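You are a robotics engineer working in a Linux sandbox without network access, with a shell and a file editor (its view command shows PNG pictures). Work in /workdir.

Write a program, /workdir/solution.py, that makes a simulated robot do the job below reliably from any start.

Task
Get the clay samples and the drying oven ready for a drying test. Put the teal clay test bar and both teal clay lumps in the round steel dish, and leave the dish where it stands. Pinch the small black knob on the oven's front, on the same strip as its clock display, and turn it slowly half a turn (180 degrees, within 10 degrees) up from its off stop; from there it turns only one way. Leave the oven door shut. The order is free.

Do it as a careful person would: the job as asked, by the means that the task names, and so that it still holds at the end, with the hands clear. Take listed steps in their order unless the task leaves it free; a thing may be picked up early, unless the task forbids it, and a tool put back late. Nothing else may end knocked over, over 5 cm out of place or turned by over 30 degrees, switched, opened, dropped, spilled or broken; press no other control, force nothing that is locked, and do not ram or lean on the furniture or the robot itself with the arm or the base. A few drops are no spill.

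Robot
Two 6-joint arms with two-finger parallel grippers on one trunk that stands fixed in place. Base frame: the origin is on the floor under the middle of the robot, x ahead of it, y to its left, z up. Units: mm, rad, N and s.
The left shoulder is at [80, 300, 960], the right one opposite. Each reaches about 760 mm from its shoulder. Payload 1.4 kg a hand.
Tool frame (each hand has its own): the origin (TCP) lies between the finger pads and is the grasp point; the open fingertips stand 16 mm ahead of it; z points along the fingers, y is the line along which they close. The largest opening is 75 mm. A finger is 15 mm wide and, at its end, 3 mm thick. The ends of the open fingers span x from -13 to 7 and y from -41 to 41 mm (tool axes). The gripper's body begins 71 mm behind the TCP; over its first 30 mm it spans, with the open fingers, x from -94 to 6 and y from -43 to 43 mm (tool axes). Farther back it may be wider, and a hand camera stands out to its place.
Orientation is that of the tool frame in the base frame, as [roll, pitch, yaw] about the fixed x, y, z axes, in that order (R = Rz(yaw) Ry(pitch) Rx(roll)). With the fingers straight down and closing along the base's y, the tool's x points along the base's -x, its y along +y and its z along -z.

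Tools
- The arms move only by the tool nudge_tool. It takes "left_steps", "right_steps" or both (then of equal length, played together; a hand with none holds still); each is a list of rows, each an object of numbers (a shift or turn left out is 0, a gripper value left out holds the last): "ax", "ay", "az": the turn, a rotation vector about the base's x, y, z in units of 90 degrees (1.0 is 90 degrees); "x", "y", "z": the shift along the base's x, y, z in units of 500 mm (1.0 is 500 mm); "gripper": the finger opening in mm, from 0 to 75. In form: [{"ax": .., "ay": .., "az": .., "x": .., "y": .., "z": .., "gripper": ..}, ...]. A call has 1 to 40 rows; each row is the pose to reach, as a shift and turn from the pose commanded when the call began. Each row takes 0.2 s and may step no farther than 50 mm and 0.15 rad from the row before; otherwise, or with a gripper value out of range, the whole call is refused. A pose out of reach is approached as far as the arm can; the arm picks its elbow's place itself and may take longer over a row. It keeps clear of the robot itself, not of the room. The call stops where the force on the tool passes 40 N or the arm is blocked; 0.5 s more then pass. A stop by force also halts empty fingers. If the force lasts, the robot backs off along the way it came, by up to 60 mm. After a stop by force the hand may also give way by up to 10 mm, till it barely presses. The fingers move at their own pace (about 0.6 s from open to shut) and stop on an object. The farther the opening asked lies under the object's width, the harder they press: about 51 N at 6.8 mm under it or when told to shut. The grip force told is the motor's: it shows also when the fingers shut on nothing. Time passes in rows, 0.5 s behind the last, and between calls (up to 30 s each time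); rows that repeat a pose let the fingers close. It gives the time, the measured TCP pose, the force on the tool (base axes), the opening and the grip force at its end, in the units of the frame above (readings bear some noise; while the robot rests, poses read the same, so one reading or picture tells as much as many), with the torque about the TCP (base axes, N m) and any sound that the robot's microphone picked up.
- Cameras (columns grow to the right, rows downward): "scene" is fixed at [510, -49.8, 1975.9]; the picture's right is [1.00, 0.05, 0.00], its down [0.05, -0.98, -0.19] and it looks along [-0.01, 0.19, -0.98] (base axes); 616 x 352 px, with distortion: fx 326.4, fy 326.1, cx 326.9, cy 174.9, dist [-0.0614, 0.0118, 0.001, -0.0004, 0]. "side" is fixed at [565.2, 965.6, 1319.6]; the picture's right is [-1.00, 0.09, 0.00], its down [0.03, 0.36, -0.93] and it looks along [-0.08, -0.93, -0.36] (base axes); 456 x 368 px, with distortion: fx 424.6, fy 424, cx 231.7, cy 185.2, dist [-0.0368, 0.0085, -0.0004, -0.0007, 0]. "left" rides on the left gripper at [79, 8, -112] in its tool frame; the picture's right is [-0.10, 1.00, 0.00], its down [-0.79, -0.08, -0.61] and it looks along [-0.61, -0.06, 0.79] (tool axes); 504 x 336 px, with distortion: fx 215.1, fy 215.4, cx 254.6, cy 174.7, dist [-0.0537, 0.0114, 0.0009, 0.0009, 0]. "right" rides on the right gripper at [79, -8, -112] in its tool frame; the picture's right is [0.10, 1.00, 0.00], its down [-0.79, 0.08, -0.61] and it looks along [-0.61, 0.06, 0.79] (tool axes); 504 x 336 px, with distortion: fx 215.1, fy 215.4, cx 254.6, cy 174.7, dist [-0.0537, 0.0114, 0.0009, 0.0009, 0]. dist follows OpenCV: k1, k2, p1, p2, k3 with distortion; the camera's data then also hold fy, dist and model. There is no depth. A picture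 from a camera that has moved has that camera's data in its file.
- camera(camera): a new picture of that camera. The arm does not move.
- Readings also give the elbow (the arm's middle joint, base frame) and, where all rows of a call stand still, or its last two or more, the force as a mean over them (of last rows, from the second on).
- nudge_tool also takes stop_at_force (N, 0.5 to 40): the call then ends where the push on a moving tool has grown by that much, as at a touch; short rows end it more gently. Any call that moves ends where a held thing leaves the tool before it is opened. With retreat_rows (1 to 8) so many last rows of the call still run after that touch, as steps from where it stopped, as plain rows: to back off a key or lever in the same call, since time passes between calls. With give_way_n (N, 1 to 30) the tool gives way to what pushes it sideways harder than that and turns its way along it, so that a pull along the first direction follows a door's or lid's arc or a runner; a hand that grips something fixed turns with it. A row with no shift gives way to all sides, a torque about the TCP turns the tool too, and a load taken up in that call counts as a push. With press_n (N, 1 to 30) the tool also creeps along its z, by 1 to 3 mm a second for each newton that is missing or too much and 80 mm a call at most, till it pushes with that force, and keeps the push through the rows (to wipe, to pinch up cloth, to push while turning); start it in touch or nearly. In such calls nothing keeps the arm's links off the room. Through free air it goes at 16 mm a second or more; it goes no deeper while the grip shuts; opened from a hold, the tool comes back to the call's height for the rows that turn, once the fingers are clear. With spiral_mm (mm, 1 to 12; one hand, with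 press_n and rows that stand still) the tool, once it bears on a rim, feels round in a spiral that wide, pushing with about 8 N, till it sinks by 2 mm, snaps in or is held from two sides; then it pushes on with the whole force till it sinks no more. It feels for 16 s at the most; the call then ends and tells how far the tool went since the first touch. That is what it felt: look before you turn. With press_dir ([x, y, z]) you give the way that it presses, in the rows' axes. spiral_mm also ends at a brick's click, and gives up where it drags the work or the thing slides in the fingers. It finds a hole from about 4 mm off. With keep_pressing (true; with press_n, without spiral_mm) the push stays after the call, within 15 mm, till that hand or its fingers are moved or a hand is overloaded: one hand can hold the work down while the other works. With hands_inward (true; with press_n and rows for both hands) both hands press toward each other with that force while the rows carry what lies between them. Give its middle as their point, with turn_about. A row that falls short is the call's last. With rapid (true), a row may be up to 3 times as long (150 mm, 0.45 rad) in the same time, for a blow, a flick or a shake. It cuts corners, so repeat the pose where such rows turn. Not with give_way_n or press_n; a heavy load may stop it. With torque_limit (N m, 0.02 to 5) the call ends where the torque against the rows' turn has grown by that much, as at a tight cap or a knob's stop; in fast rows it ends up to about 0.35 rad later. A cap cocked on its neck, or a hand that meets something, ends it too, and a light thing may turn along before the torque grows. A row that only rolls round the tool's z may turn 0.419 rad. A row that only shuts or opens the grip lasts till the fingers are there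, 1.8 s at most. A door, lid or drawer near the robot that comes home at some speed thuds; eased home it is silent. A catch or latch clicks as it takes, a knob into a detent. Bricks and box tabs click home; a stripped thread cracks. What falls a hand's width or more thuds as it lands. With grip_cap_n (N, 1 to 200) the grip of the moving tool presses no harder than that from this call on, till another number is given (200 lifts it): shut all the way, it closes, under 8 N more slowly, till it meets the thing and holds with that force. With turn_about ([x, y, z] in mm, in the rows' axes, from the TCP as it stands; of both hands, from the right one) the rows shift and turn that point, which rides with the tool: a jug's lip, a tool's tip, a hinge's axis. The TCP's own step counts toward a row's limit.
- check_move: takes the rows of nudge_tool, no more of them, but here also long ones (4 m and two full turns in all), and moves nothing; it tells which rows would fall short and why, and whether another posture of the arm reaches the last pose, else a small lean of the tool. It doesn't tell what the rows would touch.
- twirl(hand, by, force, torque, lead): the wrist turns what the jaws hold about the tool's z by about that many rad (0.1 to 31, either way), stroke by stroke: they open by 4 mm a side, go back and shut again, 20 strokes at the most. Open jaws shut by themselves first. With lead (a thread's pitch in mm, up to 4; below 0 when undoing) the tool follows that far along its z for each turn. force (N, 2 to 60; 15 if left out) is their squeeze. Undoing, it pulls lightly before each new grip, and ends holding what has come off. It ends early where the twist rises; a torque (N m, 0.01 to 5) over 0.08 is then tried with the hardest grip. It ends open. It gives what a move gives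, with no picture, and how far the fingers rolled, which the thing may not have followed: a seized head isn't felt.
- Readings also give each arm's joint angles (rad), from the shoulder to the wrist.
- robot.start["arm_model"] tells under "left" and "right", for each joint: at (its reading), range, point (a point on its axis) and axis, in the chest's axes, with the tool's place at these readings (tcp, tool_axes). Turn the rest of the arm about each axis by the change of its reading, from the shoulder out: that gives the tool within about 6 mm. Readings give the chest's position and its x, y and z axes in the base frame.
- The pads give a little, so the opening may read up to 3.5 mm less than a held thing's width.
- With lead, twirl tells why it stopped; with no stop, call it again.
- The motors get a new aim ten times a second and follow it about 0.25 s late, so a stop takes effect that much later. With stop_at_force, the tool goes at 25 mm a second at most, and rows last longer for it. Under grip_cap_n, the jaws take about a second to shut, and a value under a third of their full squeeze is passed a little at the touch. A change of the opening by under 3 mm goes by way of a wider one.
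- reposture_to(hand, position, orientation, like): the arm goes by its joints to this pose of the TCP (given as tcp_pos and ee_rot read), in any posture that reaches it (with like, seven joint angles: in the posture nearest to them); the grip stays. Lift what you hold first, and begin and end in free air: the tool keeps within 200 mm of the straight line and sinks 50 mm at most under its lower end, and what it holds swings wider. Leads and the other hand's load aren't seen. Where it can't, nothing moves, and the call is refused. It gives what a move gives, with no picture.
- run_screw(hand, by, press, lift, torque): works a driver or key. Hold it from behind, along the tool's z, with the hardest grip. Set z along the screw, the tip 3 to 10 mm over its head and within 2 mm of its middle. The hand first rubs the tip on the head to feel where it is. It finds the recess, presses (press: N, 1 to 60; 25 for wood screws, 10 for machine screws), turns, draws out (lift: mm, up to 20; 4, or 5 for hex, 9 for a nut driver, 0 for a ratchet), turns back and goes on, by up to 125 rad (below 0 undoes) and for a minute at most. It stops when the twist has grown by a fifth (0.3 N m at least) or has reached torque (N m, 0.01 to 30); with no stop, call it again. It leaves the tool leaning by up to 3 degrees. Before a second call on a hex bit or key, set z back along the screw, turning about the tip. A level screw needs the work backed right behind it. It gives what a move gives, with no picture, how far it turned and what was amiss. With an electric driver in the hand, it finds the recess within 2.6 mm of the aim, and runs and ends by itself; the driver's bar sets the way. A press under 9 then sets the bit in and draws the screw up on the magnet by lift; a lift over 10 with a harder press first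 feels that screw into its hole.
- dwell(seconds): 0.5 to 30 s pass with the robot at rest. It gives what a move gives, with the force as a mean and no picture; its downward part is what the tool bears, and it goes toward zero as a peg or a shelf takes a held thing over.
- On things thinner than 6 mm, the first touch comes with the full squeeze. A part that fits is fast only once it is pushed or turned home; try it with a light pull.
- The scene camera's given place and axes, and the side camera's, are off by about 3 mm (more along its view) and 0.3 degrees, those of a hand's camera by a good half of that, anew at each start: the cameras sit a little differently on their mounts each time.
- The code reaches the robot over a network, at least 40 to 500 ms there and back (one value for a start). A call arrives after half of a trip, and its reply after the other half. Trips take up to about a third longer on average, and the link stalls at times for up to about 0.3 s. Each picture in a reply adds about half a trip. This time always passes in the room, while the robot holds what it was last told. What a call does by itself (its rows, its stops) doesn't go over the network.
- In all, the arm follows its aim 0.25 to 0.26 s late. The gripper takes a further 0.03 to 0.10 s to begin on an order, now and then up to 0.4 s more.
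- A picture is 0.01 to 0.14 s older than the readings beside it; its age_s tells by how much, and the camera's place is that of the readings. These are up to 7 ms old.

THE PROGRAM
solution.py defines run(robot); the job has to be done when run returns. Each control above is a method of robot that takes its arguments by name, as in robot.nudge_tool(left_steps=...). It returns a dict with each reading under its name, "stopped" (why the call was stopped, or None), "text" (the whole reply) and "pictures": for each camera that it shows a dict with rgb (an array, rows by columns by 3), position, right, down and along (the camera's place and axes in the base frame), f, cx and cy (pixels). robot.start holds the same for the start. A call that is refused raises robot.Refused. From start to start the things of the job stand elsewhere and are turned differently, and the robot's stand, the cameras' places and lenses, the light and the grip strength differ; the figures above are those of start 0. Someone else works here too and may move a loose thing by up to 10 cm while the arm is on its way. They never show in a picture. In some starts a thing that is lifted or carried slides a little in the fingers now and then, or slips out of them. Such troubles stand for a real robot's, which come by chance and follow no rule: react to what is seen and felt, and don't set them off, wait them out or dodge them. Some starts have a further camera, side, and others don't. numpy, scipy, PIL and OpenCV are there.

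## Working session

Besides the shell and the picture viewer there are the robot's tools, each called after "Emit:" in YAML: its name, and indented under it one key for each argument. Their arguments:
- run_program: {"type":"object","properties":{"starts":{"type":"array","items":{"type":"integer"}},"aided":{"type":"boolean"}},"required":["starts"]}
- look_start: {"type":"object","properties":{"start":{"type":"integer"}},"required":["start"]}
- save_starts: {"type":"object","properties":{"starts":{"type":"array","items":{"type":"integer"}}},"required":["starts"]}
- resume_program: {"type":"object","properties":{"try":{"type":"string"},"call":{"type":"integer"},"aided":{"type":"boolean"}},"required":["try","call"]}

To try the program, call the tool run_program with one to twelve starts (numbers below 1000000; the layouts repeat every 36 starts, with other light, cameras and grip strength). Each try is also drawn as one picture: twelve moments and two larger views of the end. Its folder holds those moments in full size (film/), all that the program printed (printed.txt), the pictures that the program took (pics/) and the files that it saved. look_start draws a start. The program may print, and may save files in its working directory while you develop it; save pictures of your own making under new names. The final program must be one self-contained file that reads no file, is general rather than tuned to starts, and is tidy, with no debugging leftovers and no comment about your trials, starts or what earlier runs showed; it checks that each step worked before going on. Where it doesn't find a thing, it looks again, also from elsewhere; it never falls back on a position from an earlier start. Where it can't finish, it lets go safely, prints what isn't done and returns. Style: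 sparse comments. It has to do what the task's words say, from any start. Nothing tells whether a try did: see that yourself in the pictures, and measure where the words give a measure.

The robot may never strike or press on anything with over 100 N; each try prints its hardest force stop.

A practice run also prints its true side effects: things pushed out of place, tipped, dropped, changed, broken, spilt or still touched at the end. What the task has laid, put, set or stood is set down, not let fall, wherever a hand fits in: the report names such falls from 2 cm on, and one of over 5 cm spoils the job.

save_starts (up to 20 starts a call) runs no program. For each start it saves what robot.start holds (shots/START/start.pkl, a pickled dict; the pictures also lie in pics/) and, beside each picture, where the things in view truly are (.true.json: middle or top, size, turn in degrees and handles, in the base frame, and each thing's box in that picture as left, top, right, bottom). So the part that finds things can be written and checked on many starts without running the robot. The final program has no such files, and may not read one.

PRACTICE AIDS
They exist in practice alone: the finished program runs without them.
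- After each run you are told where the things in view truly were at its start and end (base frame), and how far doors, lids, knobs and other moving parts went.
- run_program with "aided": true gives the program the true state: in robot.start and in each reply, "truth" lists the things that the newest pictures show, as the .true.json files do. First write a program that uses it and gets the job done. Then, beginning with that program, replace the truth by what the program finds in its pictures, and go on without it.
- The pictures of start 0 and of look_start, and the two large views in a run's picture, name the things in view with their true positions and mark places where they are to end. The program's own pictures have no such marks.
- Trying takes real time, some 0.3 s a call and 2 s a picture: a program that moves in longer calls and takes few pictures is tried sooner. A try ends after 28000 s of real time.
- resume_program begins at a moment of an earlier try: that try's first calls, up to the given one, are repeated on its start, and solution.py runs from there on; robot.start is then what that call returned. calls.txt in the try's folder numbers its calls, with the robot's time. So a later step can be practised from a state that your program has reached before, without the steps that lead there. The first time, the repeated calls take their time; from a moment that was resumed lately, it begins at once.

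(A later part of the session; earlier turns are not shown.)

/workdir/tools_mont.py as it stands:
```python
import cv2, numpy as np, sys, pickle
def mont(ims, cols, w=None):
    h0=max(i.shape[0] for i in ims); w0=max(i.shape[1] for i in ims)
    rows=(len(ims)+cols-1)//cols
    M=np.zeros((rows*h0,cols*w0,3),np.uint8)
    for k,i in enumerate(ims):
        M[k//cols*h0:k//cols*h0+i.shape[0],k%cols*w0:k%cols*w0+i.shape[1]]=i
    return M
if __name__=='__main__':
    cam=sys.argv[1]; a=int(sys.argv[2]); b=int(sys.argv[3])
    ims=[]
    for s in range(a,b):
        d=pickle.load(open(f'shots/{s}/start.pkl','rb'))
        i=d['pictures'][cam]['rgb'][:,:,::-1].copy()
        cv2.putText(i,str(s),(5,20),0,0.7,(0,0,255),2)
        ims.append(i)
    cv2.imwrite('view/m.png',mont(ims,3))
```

View /workdir/view/m1.png

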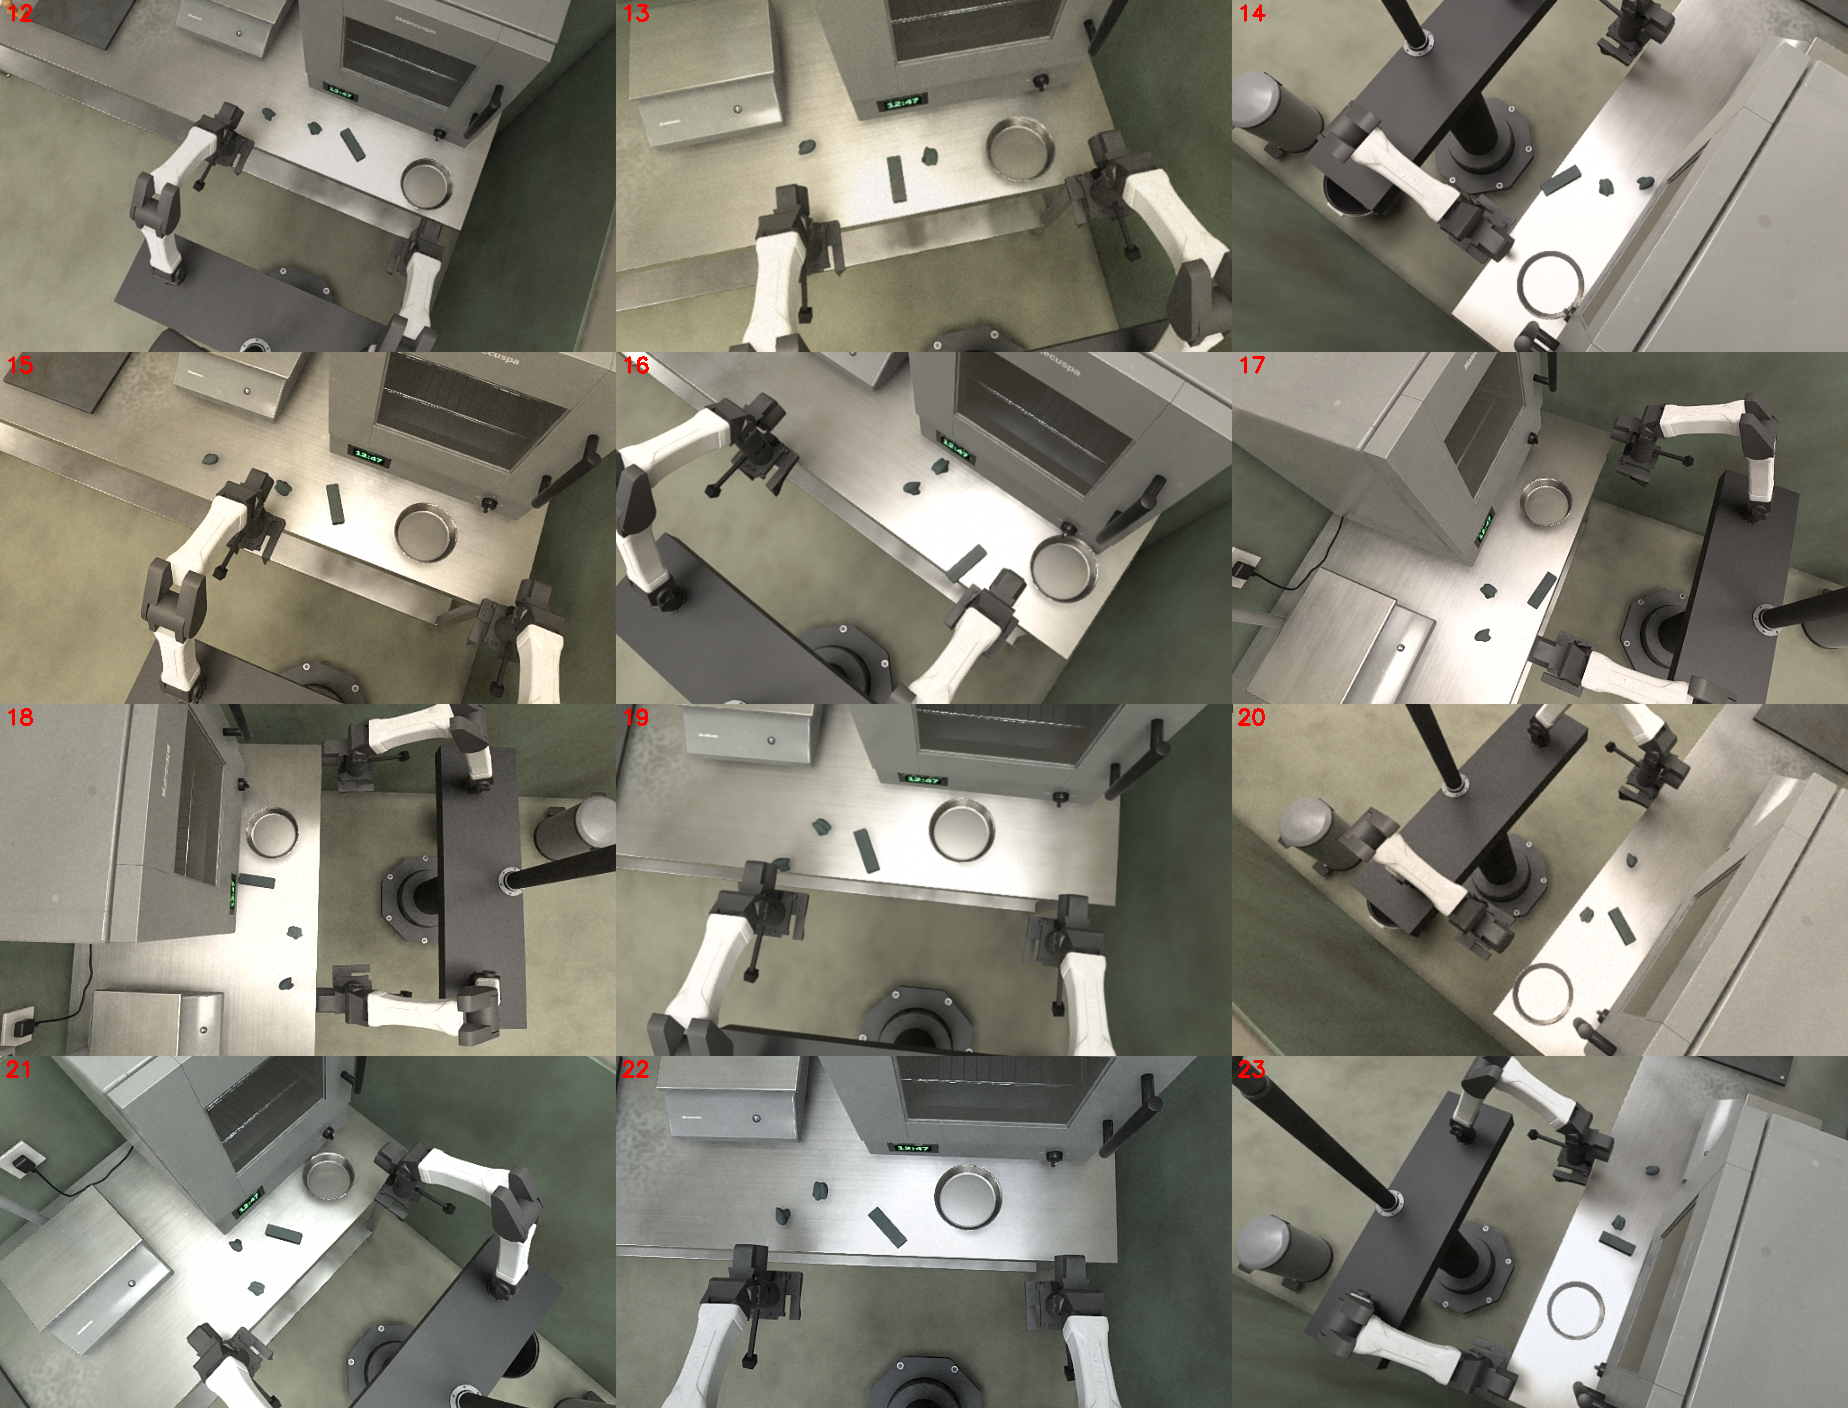

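View /workdir/view/m3.png

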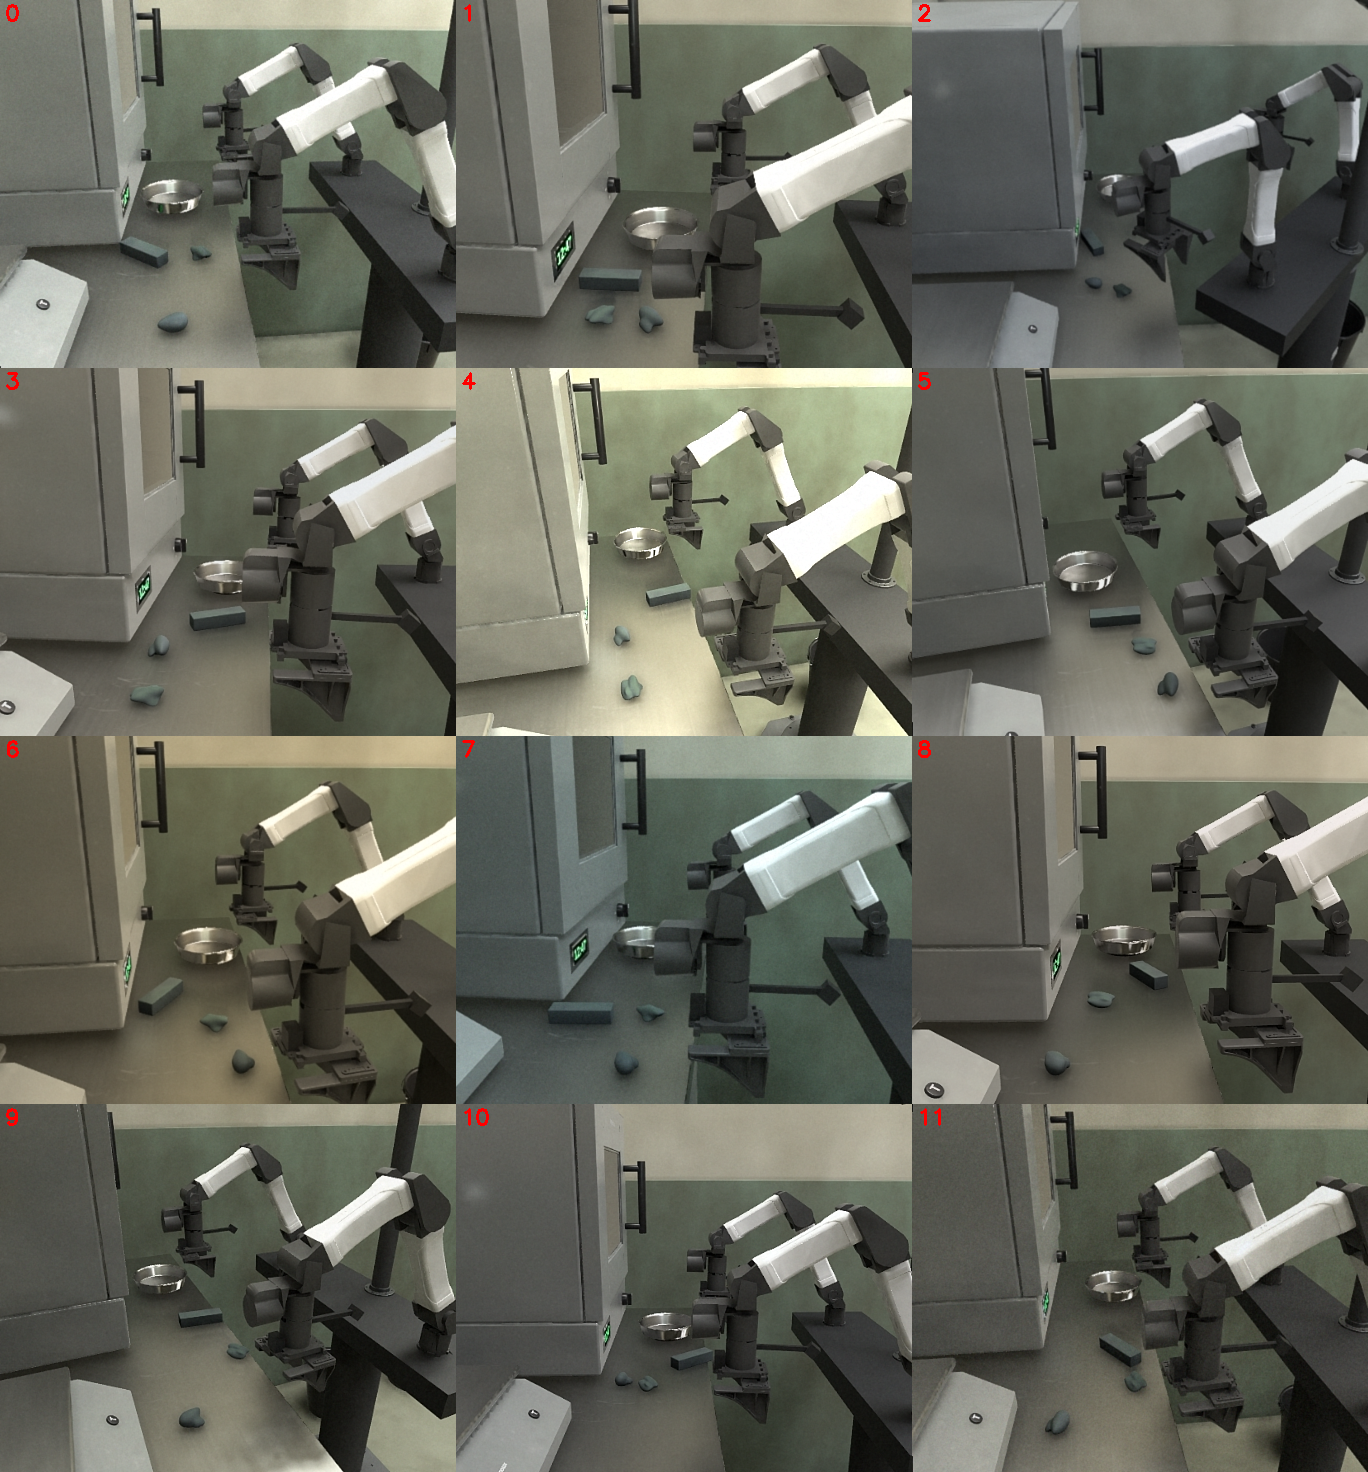

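```bash
cd /workdir; python3 -c "
import pickle,cv2,numpy as np
def g(s,c): return pickle.load(open(f'shots/{s}/start.pkl','rb'))['pictures'][c]['rgb'][:,:,::-1]
a=g(8,'side')[120:368,240:456]; b=g(3,'side')[110:358,230:446]; c=g(13,'scene')[50:110,395:455]; d=g(1,'side')[165:205,135:175]
gm=lambda i:(255*(i/255.)**0.6).astype(np.uint8)
A=cv2.resize(gm(np.hstack([a,b])),None,fx=3,fy=3,interpolation=cv2.INTER_CUBIC)
B=np.hstack([cv2.resize(gm(c),(400,400),interpolation=cv2.INTER_CUBIC),cv2.resize(gm(d),(400,400),interpolation=cv2.INTER_CUBIC),np.zeros((400,A.shape[1]-800,3),np.uint8)])
cv2.imwrite('view/z.png',np.vstack([A,B]))
"
```

```text
(no output)
```

View /workdir/view/z.png

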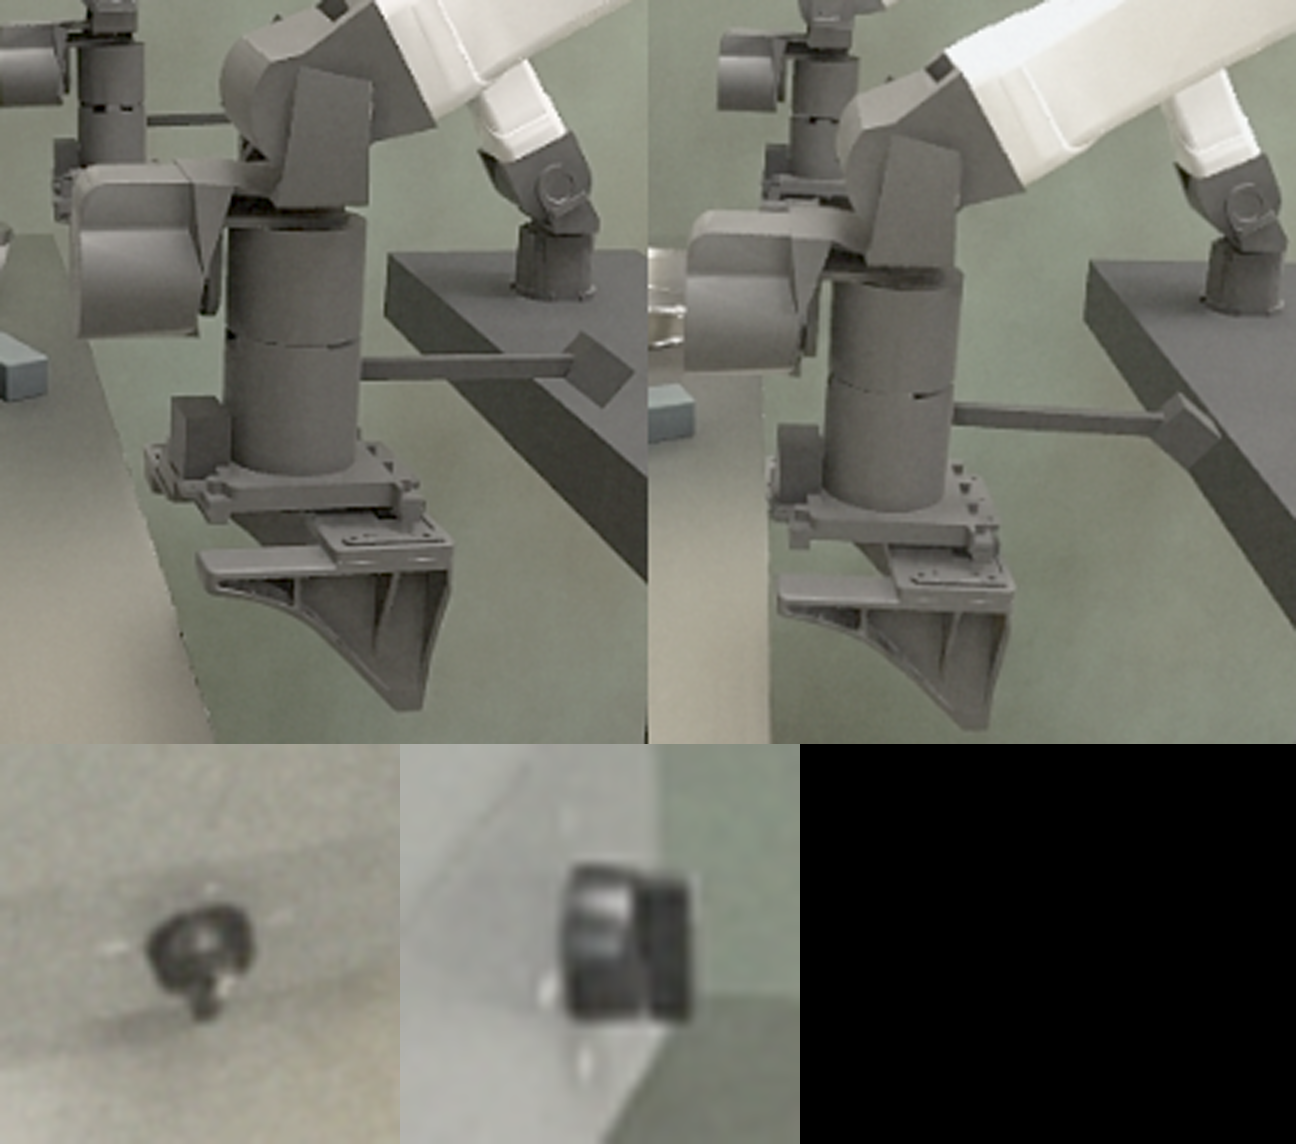

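```bash
mkdir -p /workdir/dev; cd /workdir; cat > dev/kin.py <<'E'
import numpy as np
from scipy.spatial.transform import Rotation as Rot

L1, L2, BEND, L3, L4, OFF = 264.0, 252.3, 0.2402, 73.8, 166.5, 44.1
BASE = {"left": np.array([60.0, 300.0, 960.0]), "right": np.array([60.0, -300.0, 960.0])}

def rot(axis, a):
    return Rot.from_rotvec(np.asarray(axis, float) * a).as_matrix()

DOWN = np.diag([-1.0, 1.0, -1.0])

def tool(az, tilt, roll=0.0):
    return rot([0, 0, 1], az) @ rot([0, 1, 0], -tilt) @ DOWN @ rot([0, 0, 1], roll)

def ik(hand, p, R):
    """q = azimuth, shoulder, elbow, pitch, swing, roll (same signs for both arms)"""
    w = p - R @ np.array([OFF, 0, L4]) - BASE[hand]
    az = np.arctan2(w[1], w[0])
    A = rot([0, 0, 1], -az) @ R
    z = A[:, 2]
    sw = np.arcsin(np.clip(z[1], -1, 1))
    pit = np.arctan2(z[0], z[2]) % (2 * np.pi)
    B = (rot([0, 1, 0], pit) @ rot([1, 0, 0], -sw)).T @ A
    roll = np.arctan2(B[1, 0], B[0, 0])
    r = np.hypot(w[0], w[1]) - 20 - L3 * np.sin(pit)
    h = w[2] - L3 * np.cos(pit)
    d = np.hypot(r, h)
    c = (d * d - L1 * L1 - L2 * L2) / (2 * L1 * L2)
    if abs(c) > 1: return None
    e = np.arccos(c)
    q2 = np.arctan2(r, h) - np.arctan2(L2 * np.sin(e), L1 + L2 * np.cos(e))
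    q3 = e + BEND
    return np.array([az, q2, q3, pit - q2 - q3, sw, roll])

def fk(hand, q):
    az, q2, q3, q4, sw, roll = q
    pit = q2 + q3 + q4
    r = 20 + L1 * np.sin(q2) + L2 * np.sin(q2 + q3 - BEND) + L3 * np.sin(pit)
    h = L1 * np.cos(q2) + L2 * np.cos(q2 + q3 - BEND) + L3 * np.cos(pit)
    R = rot([0, 0, 1], az) @ rot([0, 1, 0], pit) @ rot([1, 0, 0], -sw) @ rot([0, 0, 1], roll)
    return BASE[hand] + np.array([r * np.cos(az), r * np.sin(az), h]) + R @ np.array([OFF, 0, L4]), R

def joints(hand, rd):
    j = rd[hand + "_joint angles"]
    s = 1 if hand == "right" else -1
    return np.array([s * j[0], j[1], j[3], j[4], -s * (j[5] - np.pi / 2), s * j[6]])

def pose(hand, rd):
    return np.array(rd[hand + "_tcp_pos"], float), Rot.from_euler("xyz", rd[hand + "_ee_rot"]).as_matrix()
E
python3 - <<'E'
import sys; sys.path.insert(0,'/workdir/dev')
from kin import *
import pickle
np.set_printoptions(precision=3,suppress=True,linewidth=150)
for s in [0,1,2,17,33,38]:
    d=pickle.load(open(f'/workdir/shots/{s}/start.pkl','rb'))
    for h in ['left','right']:
        p,R=pose(h,d); q=joints(h,d)
        p2,R2=fk(h,q)
        print(s,h,q,ik(h,p,R)-q,p2-p,Rot.from_matrix(R2@R.T).as_rotvec())
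E
```

```text
0 left [-0.005  0.464  1.621  1.051  0.007  0.005] [-0.001 -0.     0.001 -0.     0.    -0.   ] [0.284 0.328 0.181] [-0.    -0.001  0.001]
0 right [ 0.003  0.464  1.628  1.044 -0.007 -0.003] [ 0.     0.002 -0.002  0.001  0.001 -0.001] [-0.301 -0.218 -0.018] [-0.001 -0.001 -0.002]
1 left [ 0.005  0.466  1.627  1.044 -0.009  0.005] [-0.    -0.    -0.001 -0.001  0.    -0.001] [-0.54   0.046 -0.255] [-0.     0.002 -0.001]
1 right [ 0.005  0.468  1.628  1.044  0.005 -0.005] [-0.     0.001  0.     0.     0.001 -0.001] [ 0.29  -0.034  0.307] [-0.001 -0.002 -0.001]
2 left [ 1.023  0.017  1.808  1.33  -0.004  1.019] [-0.     0.    -0.001  0.002  0.001 -0.   ] [ 0.103  0.11  -0.281] [ 0.    -0.001  0.   ]
2 right [-0.005  0.136  2.063  0.927  0.005 -0.003] [ 0.    -0.001  0.001  0.001  0.001 -0.   ] [ 0.292 -0.179 -0.05 ] [-0.001 -0.001 -0.   ]
17 left [0.003 0.459 1.613 1.082 0.005 0.005] [-0.     0.001 -0.001 -0.     0.     0.001] [-0.362 -0.012  0.038] [-0.     0.     0.002]
17 right [-0.005  0.468  1.628  1.042  0.002 -0.003] [ 0.    -0.     0.001 -0.    -0.    -0.001] [0.274 0.077 0.119] [ 0.    -0.001 -0.001]
33 left [0.005 0.463 1.618 1.073 0.007 0.007] [ 0.001  0.    -0.001  0.     0.    -0.001] [-0.218 -0.322 -0.12 ] [-0.     0.    -0.001]
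33 right [ 0.005  0.468  1.627  1.042 -0.005 -0.005] [-0.001 -0.001  0.001 -0.001 -0.     0.   ] [0.09  0.405 0.121] [0.    0.    0.001]
38 left [1.023 0.017 1.81  1.328 0.005 1.021] [-0.001  0.    -0.001  0.001  0.001 -0.001] [ 0.022  0.076 -0.147] [-0.    -0.002  0.   ]
38 right [-0.003  0.141  2.065  0.927 -0.005 -0.003] [-0.001  0.    -0.    -0.    -0.     0.001] [-0.165  0.257  0.025] [0.    0.    0.002]
```

```bash
cd /workdir; cat > dev/exlib.py <<'E'
import pickle
np.set_printoptions(precision=3,suppress=True,linewidth=170)
class X:
    def __init__(s, robot):
        s.r=robot; s.rd=robot.start; s.log=[('start',robot.start)]
        s.cmd={h:pose(h,s.rd) for h in BASE}
    def note(s,tag,rd):
        s.log.append((tag,rd))
        if 'left_tcp_pos' in rd: s.rd=rd
    def save(s): pickle.dump(s.log,open('log.pkl','wb'))
    def rows(s,h,poses,grip=None):
        p0,R0=s.cmd[h]; out=[]
        for p,R in poses:
            d=(p-p0)/500; a=Rot.from_matrix(R@R0.T).as_rotvec()/(np.pi/2)
            r=dict(x=d[0],y=d[1],z=d[2],ax=a[0],ay=a[1],az=a[2]); r={k:float(v) for k,v in r.items()}
            if grip is not None: r['gripper']=grip
            out.append(r)
        return out
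    def line(s,h,p,R,step=35,astep=0.12):
        p0,R0=s.cmd[h]; p=np.array(p,float); v=Rot.from_matrix(R@R0.T).as_rotvec()
        n=int(max(1,np.ceil(np.linalg.norm(p-p0)/step),np.ceil(np.linalg.norm(v)/astep)))
        return [(p0+(p-p0)*k/n,Rot.from_rotvec(v*k/n).as_matrix()@R0) for k in range(1,n+1)]
    def play(s,h,poses,grip=None,tag='',**kw):
        for i in range(0,len(poses),40):
            ps=poses[i:i+40]
            rd=s.r.nudge_tool(**{h+'_steps':s.rows(h,ps,grip)},**kw); s.note('move '+tag,rd)
            s.cmd[h]=ps[-1]
            p,R=pose(h,rd)
            print(tag,h,'t',rd['clock'],'p',p,'err',p-ps[-1][0],np.degrees(Rot.from_matrix(R@ps[-1][1].T).as_rotvec()),'F',rd[h+'_ft_force'],'M',rd[h+'_moment'],'w',rd[h+'_gripper_width'],rd[h+'_finger_force'],'stop',rd['stopped'],list(rd.get('pictures',{})))
            if rd['stopped']:
                s.cmd[h]=(p,R); break
        return rd
    def go(s,h,p,R,grip=None,tag='',step=35,astep=0.12,**kw):
        return s.play(h,s.line(h,p,R,step,astep),grip,tag,**kw)
    def pic(s,c,tag=''):
        rd=s.r.camera(camera=c); s.note('pic '+c+' '+tag,rd); return rd
D=np.radians
E
cat > dev/ex1.py <<'E'
def run(robot):
    x=X(robot)
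    print(robot.start.get('truth'))
    try:
        rd=x.go('right',[400,-300,1020],tool(0,0),tag='up'); print(rd['text']); print(rd.keys())
        x.go('left',[400,300,1020],tool(0,0),tag='up')
        rd=x.pic('left'); print(rd['text']); print(rd.keys())
        x.go('left',[480,260,1020],tool(0,D(10)))
        x.pic('left')
        x.go('left',[520,100,1020],tool(D(-25),D(15)))
        x.pic('left')
        x.go('right',[520,-190,1020],tool(D(0),D(25)))
        x.pic('right')
        x.go('right',[620,-190,1000],tool(D(0),D(45)))
        x.pic('right');x.pic('side');x.pic('scene')
        x.go('right',[660,-190,985],tool(D(0),D(50)))
        x.pic('right')
        x.go('right',[660,-190,990],tool(D(0),D(70),D(90)))
        x.pic('right');x.pic('side');x.pic('scene')
        x.go('right',[660,-190,990],tool(D(0),D(70),D(-90)))
        x.pic('right');x.pic('side');x.pic('scene')
    finally:
        x.save()
E
cat dev/kin.py dev/exlib.py dev/ex1.py > solution.py
python3 - <<'E'
import sys; sys.path.insert(0,'/workdir/dev')
from kin import *
D=np.radians
np.set_printoptions(precision=2,suppress=True,linewidth=150)
for h,p,R in [('left',[480,260,1020],tool(0,D(10))),('left',[520,100,1020],tool(D(-25),D(15))),('right',[520,-190,1020],tool(D(0),D(25))),('right',[620,-190,1000],tool(D(0),D(45))),('right',[660,-190,985],tool(D(0),D(50))),('right',[660,-190,990],tool(D(0),D(70),D(90))),('right',[660,-190,990],tool(D(0),D(70),D(-90))),('right',[660,-190,990],tool(D(0),D(70),D(0))),('left',[400,300,1020],tool(0,0))]:
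    print(h,p,ik(h,np.array(p,float),R), p+R@[79,0,-112])
E
```

```text
left [480, 260, 1020] [-0.09  0.72  0.65  1.59  0.02 -0.09] [ 382.75  260.   1116.58]
left [520, 100, 1020] None [ 424.57  144.5  1107.74]
right [520, -190, 1020] [ 0.25  0.63  0.85  1.24 -0.11  0.23] [ 401.07 -190.   1088.12]
right [620, -190, 1000] [ 0.23  0.67  1.    0.7  -0.16  0.16] [ 484.94 -190.   1023.33]
right [660, -190, 985] [ 0.22  0.78  0.93  0.57 -0.17  0.14] [ 523.42 -190.    996.47]
right [660, -190, 990] [ 0.15  0.53  1.75 -0.36 -0.14  1.62] [ 554.75 -111.   1028.31]
right [660, -190, 990] [ 0.33  0.61  1.63 -0.29 -0.31 -1.45] [ 554.75 -269.   1028.31]
right [660, -190, 990] [ 0.24  0.56  1.53 -0.16 -0.22  0.08] [ 527.73 -190.    954.07]
left [400, 300, 1020] [0.   0.47 1.08 1.59 0.   0.  ] [ 321.  300. 1132.]
```

```bash
cd /workdir; cat > dev/ex1.py <<'E'
def run(robot):
    x=X(robot)
    print(robot.start.get('truth'))
    try:
        rd=x.go('right',[400,-300,1020],tool(0,D(10)),tag='up'); print(rd['text']); print(rd.keys())
        x.go('left',[400,300,1020],tool(0,D(10)),tag='up')
        rd=x.pic('left'); print(rd['text']); print(rd.keys())
        x.go('left',[500,260,1020],tool(0,D(20)))
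        x.pic('left')
        x.go('left',[520,100,1020],tool(D(-25),D(25)))
        x.pic('left')
        x.go('right',[520,-190,1020],tool(D(0),D(25)))
        x.pic('right')
        x.go('right',[620,-190,1000],tool(D(0),D(45)))
        x.pic('right');x.pic('side');x.pic('scene')
        x.go('right',[660,-190,985],tool(D(0),D(50)))
        x.pic('right')
        x.go('right',[660,-190,990],tool(D(0),D(70),D(90)))
        x.pic('right');x.pic('side');x.pic('scene')
        x.go('right',[640,-190,1000],tool(D(0),D(50)))
        x.go('right',[660,-190,990],tool(D(0),D(70),D(-90)))
        x.pic('right');x.pic('side');x.pic('scene')
    finally:
        x.save()
E
cat dev/kin.py dev/exlib.py dev/ex1.py > solution.py
```

```text
(no output)
```

Emit:
run_program:
  starts: [0]
  aided: true

```text
start 0: the program ran to its end; ended at 28 s after 24 calls; force stops 0; side effects: none; picture: runs/004_start0/film.png
truly, at the start (base frame, mm): clay test bar middle [668.0, 248.0, 912.0], turned -40.0 degrees; steel parts dish middle [623.0, 13.0, 921.0], turned -36.0 degrees; clay lump middle [560.0, 253.0, 909.0], turned -79.0 degrees; clay lump middle [607.0, 454.0, 910.0], turned 19.0 degrees; drying oven heat dial middle [704.0, -190.0, 972.0], turned to 0.0 degrees (shut 0.0, open 270.0); bench scale tare button middle [776.0, 470.0, 964.0], slid to -0.0 (shut 0.0, open 2.0)
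truly, at the end (base frame, mm): clay test bar middle [668.0, 248.0, 912.0], turned -40.0 degrees; steel parts dish middle [623.0, 13.0, 921.0], turned -36.0 degrees; clay lump middle [560.0, 253.0, 909.0], turned -79.0 degrees; clay lump middle [607.0, 454.0, 910.0], turned 19.0 degrees; drying oven heat dial middle [704.0, -190.0, 972.0], turned to -0.0 degrees (shut 0.0, open 270.0); drying oven door middle [721.0, -33.0, 1255.0], turned to 0.0 degrees (shut 0.0, open 110.0)
truly, parts that move: drying oven heat dial turns from 0 (shut) to 270 (open) degrees: 0 at the start, 0 to 0 on the way, -0 at the end; bench scale tare button slides from 0 (shut) to 2 (open) mm: -0 at the start, -0 to -0 on the way, -0 at the end; drying oven door turns from 0 (shut) to 110 (open) degrees: 0 at the start, 0 to 0 on the way, 0 at the end
5, -0.5, -0.8]
left_moment: [0.02, 0.01, 0.02]
left_gripper_width: 74.9
left_finger_force: 0.1
left_joint angles: [0.007, 0.464, 0.0, 1.621, 1.051, 1.578, -0.005]
left_elbow: [198.0, 298.9, 1196.0]
right_tcp_pos: [396.8, -301.8, 1015.6]
right_ee_rot: [-3.136, 0.157, -3.14]
right_ft_force: [3.5, 0.8, -0.6]
right_moment: [-0.02, -0.07, 0.02]
right_gripper_width: 74.9
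right_finger_force: 0.1
right_joint angles: [-0.002, 0.288, 0.0, 1.335, 1.361, 1.576, -0.003]
right_elbow: [154.9, -300.0, 1212.9]
right joints allow a turn about the tool's z of: [2.094, -2.094]
chest position: [0.0, -0.0, 960.0]
chest axes: [[1.0, 0.0, 0.0], [0.0, 1.0, 0.0], [0.0, 0.0, 1.0]]
dict_keys(['stopped', 'text', 'clock', 'left_tcp_pos', 'left_ee_rot', 'left_ft_force', 'left_moment', 'left_gripper_width', 'left_finger_force', 'left_joint angles', 'left_elbow', 'right_tcp_pos', 'right_ee_rot', 'right_ft_force', 'right_moment', 'right_gripper_width', 'right_finger_force', 'right_joint angles', 'right_elbow', "right joints allow a turn about the tool's z of", 'chest position', 'chest axes', 'truth', 'pictures'])
up left t 3.0 p [ 397.8  299.3 1014.6] err [-2.2 -0.7 -5.4] [ 0.092  0.775 -0.305] F [-0.5, -1.0, -3.0] M [0.05, -0.04, 0.08] w 74.9 0.1 stop None []
taken
dict_keys(['stopped', 'text', 'taken', 'truth', 'pictures'])
 left t 5.3 p [ 500.2  258.3 1022.9] err [ 0.2 -1.7  2.9] [-0.302 -0.225 -0.431] F [-11.4, 1.4, -6.6] M [-0.05, -0.08, -0.03] w 74.9 0.0 stop None []
 left t 7.7 p [ 519.6  101.7 1015.5] err [-0.4  1.7 -4.5] [0.23  0.546 0.262] F [5.7, -2.5, 1.9] M [0.08, 0.1, 0.06] w 74.9 0.1 stop None []
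 right t 10.0 p [ 521.9 -193.9 1022.3] err [ 1.9 -3.9  2.3] [ 0.446 -0.325  0.175] F [-8.2, -3.2, -5.4] M [0.02, -0.03, 0.01] w 74.9 0.0 stop None []
 right t 11.7 p [ 617.8 -187.5 1010.2] err [-2.2  2.5 10.2] [ 0.426 -0.494  0.111] F [-9.1, -2.0, -2.4] M [0.03, -0.03, -0.01] w 74.9 0.0 stop None []
 right t 14.3 p [ 658.3 -188.3  987.6] err [-1.7  1.7  2.6] [0.28  0.095 0.242] F [-14.0, -3.2, -4.6] M [0.06, -0.01, -0.02] w 74.9 0.1 stop None []
 right t 18.3 p [ 661.5 -192.2  984. ] err [ 1.5 -2.2 -6. ] [-0.115  0.638  0.011] F [7.4, 0.3, -0.8] M [-0.02, 0.11, 0.02] w 74.9 0.0 stop None []
 right t 23.3 p [ 639.9 -191.3 1004.4] err [-0.1 -1.3  4.4] [ 0.709 -0.714 -0.315] F [-8.6, -2.7, -2.8] M [0.09, -0.07, 0.0] w 74.9 0.0 stop None []
 right t 26.9 p [ 659.9 -190.3  981.1] err [-0.1 -0.3 -8.9] [ 0.004  0.982 -0.413] F [2.2, 0.7, -0.1] M [0.06, 0.02, -0.05] w 74.9 0.2 stop None []
```

```bash
cd /workdir; ls -R runs/004_start0; cat runs/004_start0/calls.txt | cut -c1-200; cat > dev/pm.py <<'E'
import sys,pickle,cv2,numpy as np
sys.path.insert(0,'/workdir')
from tools_mont import mont
run=sys.argv[1]; cams=sys.argv[2].split(','); cols=int(sys.argv[3]) if len(sys.argv)>3 else 3
sel=[int(a) for a in sys.argv[4].split(',')] if len(sys.argv)>4 else None
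log=pickle.load(open(f'/workdir/runs/{run}/log.pkl','rb'))
ims=[]
for k,(tag,rd) in enumerate(log):
    if k==0 or (sel and k not in sel): continue
    for c,p in rd.get('pictures',{}).items():
        if c in cams:
            i=p['rgb'][:,:,::-1].copy(); cv2.putText(i,f'{k} {c}',(5,20),0,0.6,(0,0,255),2); ims.append(i)
cv2.imwrite('/workdir/view/m.png',mont(ims,cols))
E
python3 dev/pm.py 004_start0 left,right
```

```text
runs/004_start0:
calls.txt
film
film.png
log.pkl
pics
printed.txt
solution.py

runs/004_start0/film:
00_0s.png
01_5s.png
02_5s.png
03_12s.png
04_13s.png
05_18s.png
06_18s.png
07_19s.png
08_27s.png
09_28s.png
10_28s.png
11_28s.png

runs/004_start0/pics:
000_left.json
000_left.png
000_right.json
000_right.png
000_scene.json
000_scene.png
000_side.json
000_side.png
003_left.json
003_left.png
006_left.json
006_left.png
008_left.json
008_left.png
010_right.json
010_right.png
013_right.json
013_right.png
014_side.json
014_side.png
015_scene.json
015_scene.png
017_right.json
017_right.png
020_right.json
020_right.png
021_side.json
021_side.png
022_scene.json
022_scene.png
026_right.json
026_right.png
027_side.json
027_side.png
028_scene.json
028_scene.png
1 1.5 s nudge_tool
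2 3.0 s nudge_tool
3 3.5 s camera
4 5.3 s nudge_tool
5 5.6 s camera
6 7.7 s nudge_tool
7 8.1 s camera
8 10.0 s nudge_tool
9 10.2 s camera
10 11.7 s nudge_tool
11 12.1 s camera
12 12.5 s camera
13 12.9 s camera
14 14.3 s nudge_tool
15 14.6 s camera
16 18.3 s nudge_tool
17 18.7 s camera
18 19.1 s camera
19 19.5 s camera
20 23.3 s nudge_tool
21 26.9 s nudge_tool
22 27.2 s camera
23 27.6 s camera
24 28.1 s camera
```

View /workdir/view/m.png

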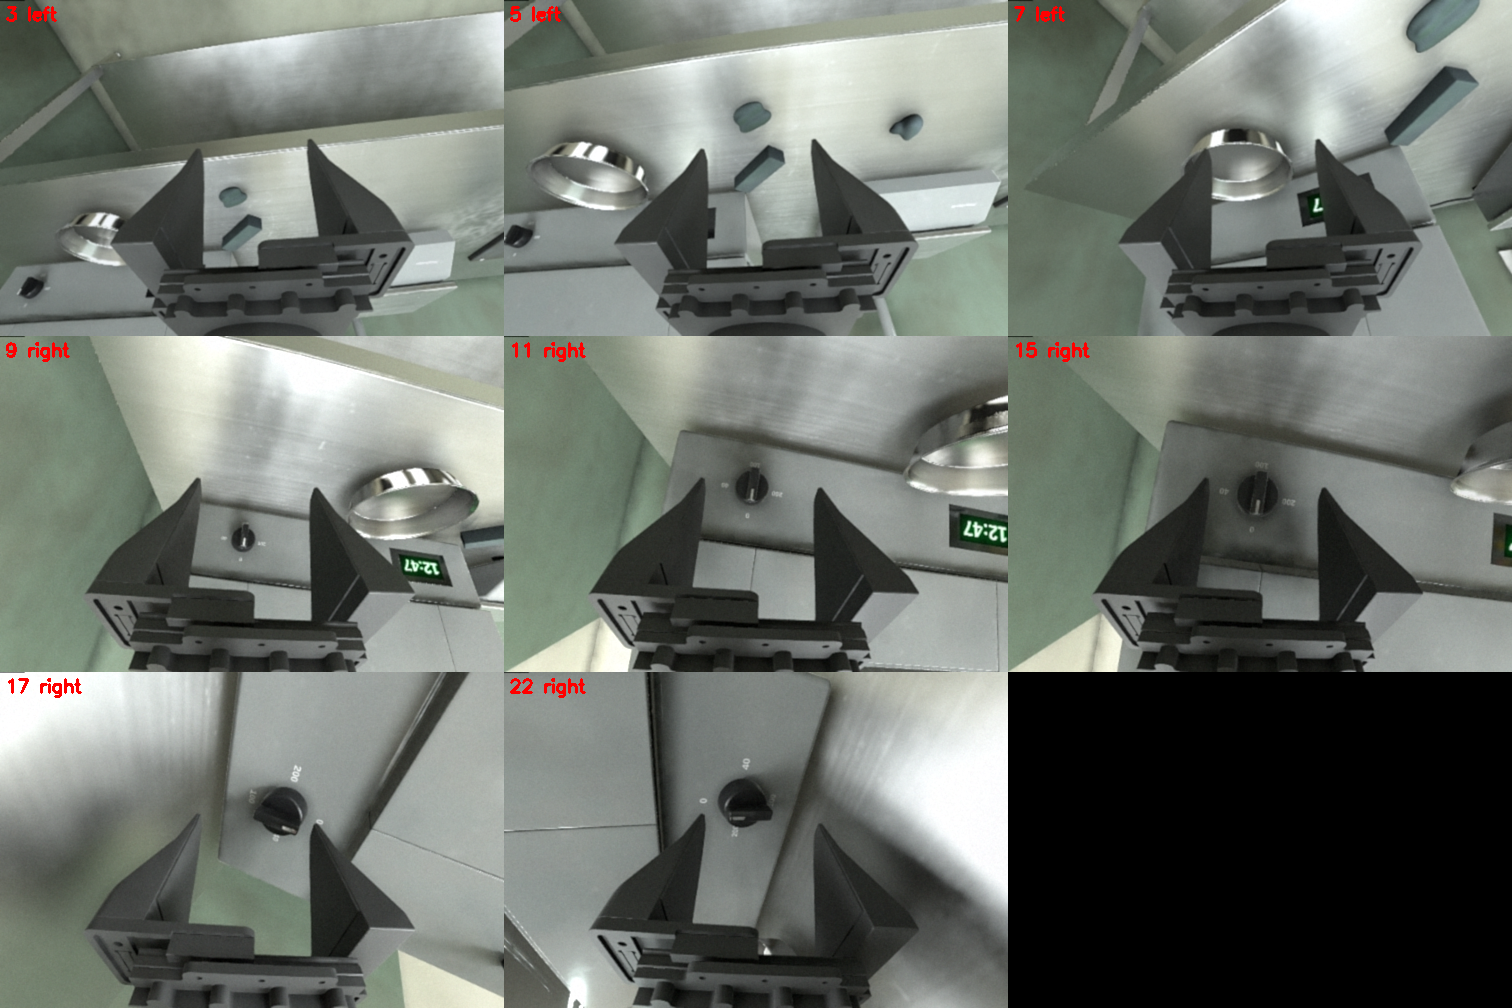

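```bash
cd /workdir; python3 - <<'E'
import pickle,cv2,numpy as np,json
log=pickle.load(open('runs/004_start0/log.pkl','rb'))
gm=lambda i:(255*(i/255.)**0.6).astype(np.uint8)
def crop(k,c,x,y,r,sz=400):
    i=log[k][1]['pictures'][c]['rgb'][:,:,::-1]
    return cv2.resize(gm(i[y-r:y+r,x-r:x+r]),(sz,sz),interpolation=cv2.INTER_CUBIC)
A=np.hstack([crop(11,'right',247,152,45),crop(15,'right',249,157,50),crop(17,'right',282,137,55),crop(22,'right',240,131,55)])
B=np.hstack([crop(k,'side',190,140,85,533) for k in (12,18,23)]+[np.zeros((533,1,3),np.uint8)])
cv2.imwrite('view/z.png',np.vstack([A,B]))
print(json.dumps(log[15][1]['truth']))
print(json.dumps(log[18][1]['truth']))
E
```

```text
[{"name": "clay test bar", "centre": [668.0, 248.0, 912.0], "size": [100.0, 30.0, 25.0], "yaw": -40.0, "tilt": 0, "foot_top_z": [900.0, 925.0]}, {"name": "steel parts dish", "centre": [623.0, 13.0, 921.0], "size": [150.0, 146.0, 42.0], "yaw": -36.0, "tilt": 0, "foot_top_z": [900.0, 942.0]}, {"name": "clay lump", "centre": [560.0, 253.0, 909.0], "size": [45.0, 38.0, 28.0], "yaw": -79.0, "tilt": 22, "foot_top_z": [886.0, 932.0]}, {"name": "clay lump", "centre": [607.0, 454.0, 910.0], "size": [45.0, 38.0, 28.0], "yaw": 19.0, "tilt": 26, "foot_top_z": [888.0, 932.0]}, {"name": "drying oven heat dial", "centre": [704.0, -190.0, 972.0], "handles": [[705.0, -190.0, 972.0]], "moves": "turns", "axis": [1.0, 0.0, 0.0], "pivot": [715.0, -190.0, 972.0], "now": 0.0, "shut_open": [0.0, 270.0]}, {"name": "drying oven door", "centre": [721.0, -33.0, 1255.0], "handles": [[655.0, -235.0, 1255.0]], "moves": "turns", "axis": [0.0, 0.0, -1.0], "pivot": [720.0, 208.0, 1190.0], "now": 0.0, "shut_open": [0.0, 110.0]}]
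[{"name": "clay test bar", "centre": [668.0, 248.0, 912.0], "size": [100.0, 30.0, 25.0], "yaw": -40.0, "tilt": 0, "foot_top_z": [900.0, 925.0]}, {"name": "steel parts dish", "centre": [623.0, 13.0, 921.0], "size": [150.0, 146.0, 42.0], "yaw": -36.0, "tilt": 0, "foot_top_z": [900.0, 942.0]}, {"name": "clay lump", "centre": [560.0, 253.0, 909.0], "size": [45.0, 38.0, 28.0], "yaw": -79.0, "tilt": 22, "foot_top_z": [886.0, 932.0]}, {"name": "clay lump", "centre": [607.0, 454.0, 910.0], "size": [45.0, 38.0, 28.0], "yaw": 19.0, "tilt": 26, "foot_top_z": [888.0, 932.0]}, {"name": "drying oven heat dial", "centre": [704.0, -190.0, 972.0], "handles": [[705.0, -190.0, 972.0]], "moves": "turns", "axis": [1.0, 0.0, 0.0], "pivot": [715.0, -190.0, 972.0], "now": 0.0, "shut_open": [0.0, 270.0]}, {"name": "drying oven door", "centre": [721.0, -33.0, 1255.0], "handles": [[655.0, -235.0, 1255.0]], "moves": "turns", "axis": [0.0, 0.0, -1.0], "pivot": [720.0, 208.0, 1190.0], "now": 0.0, "shut_open": [0.0, 110.0]}]
```

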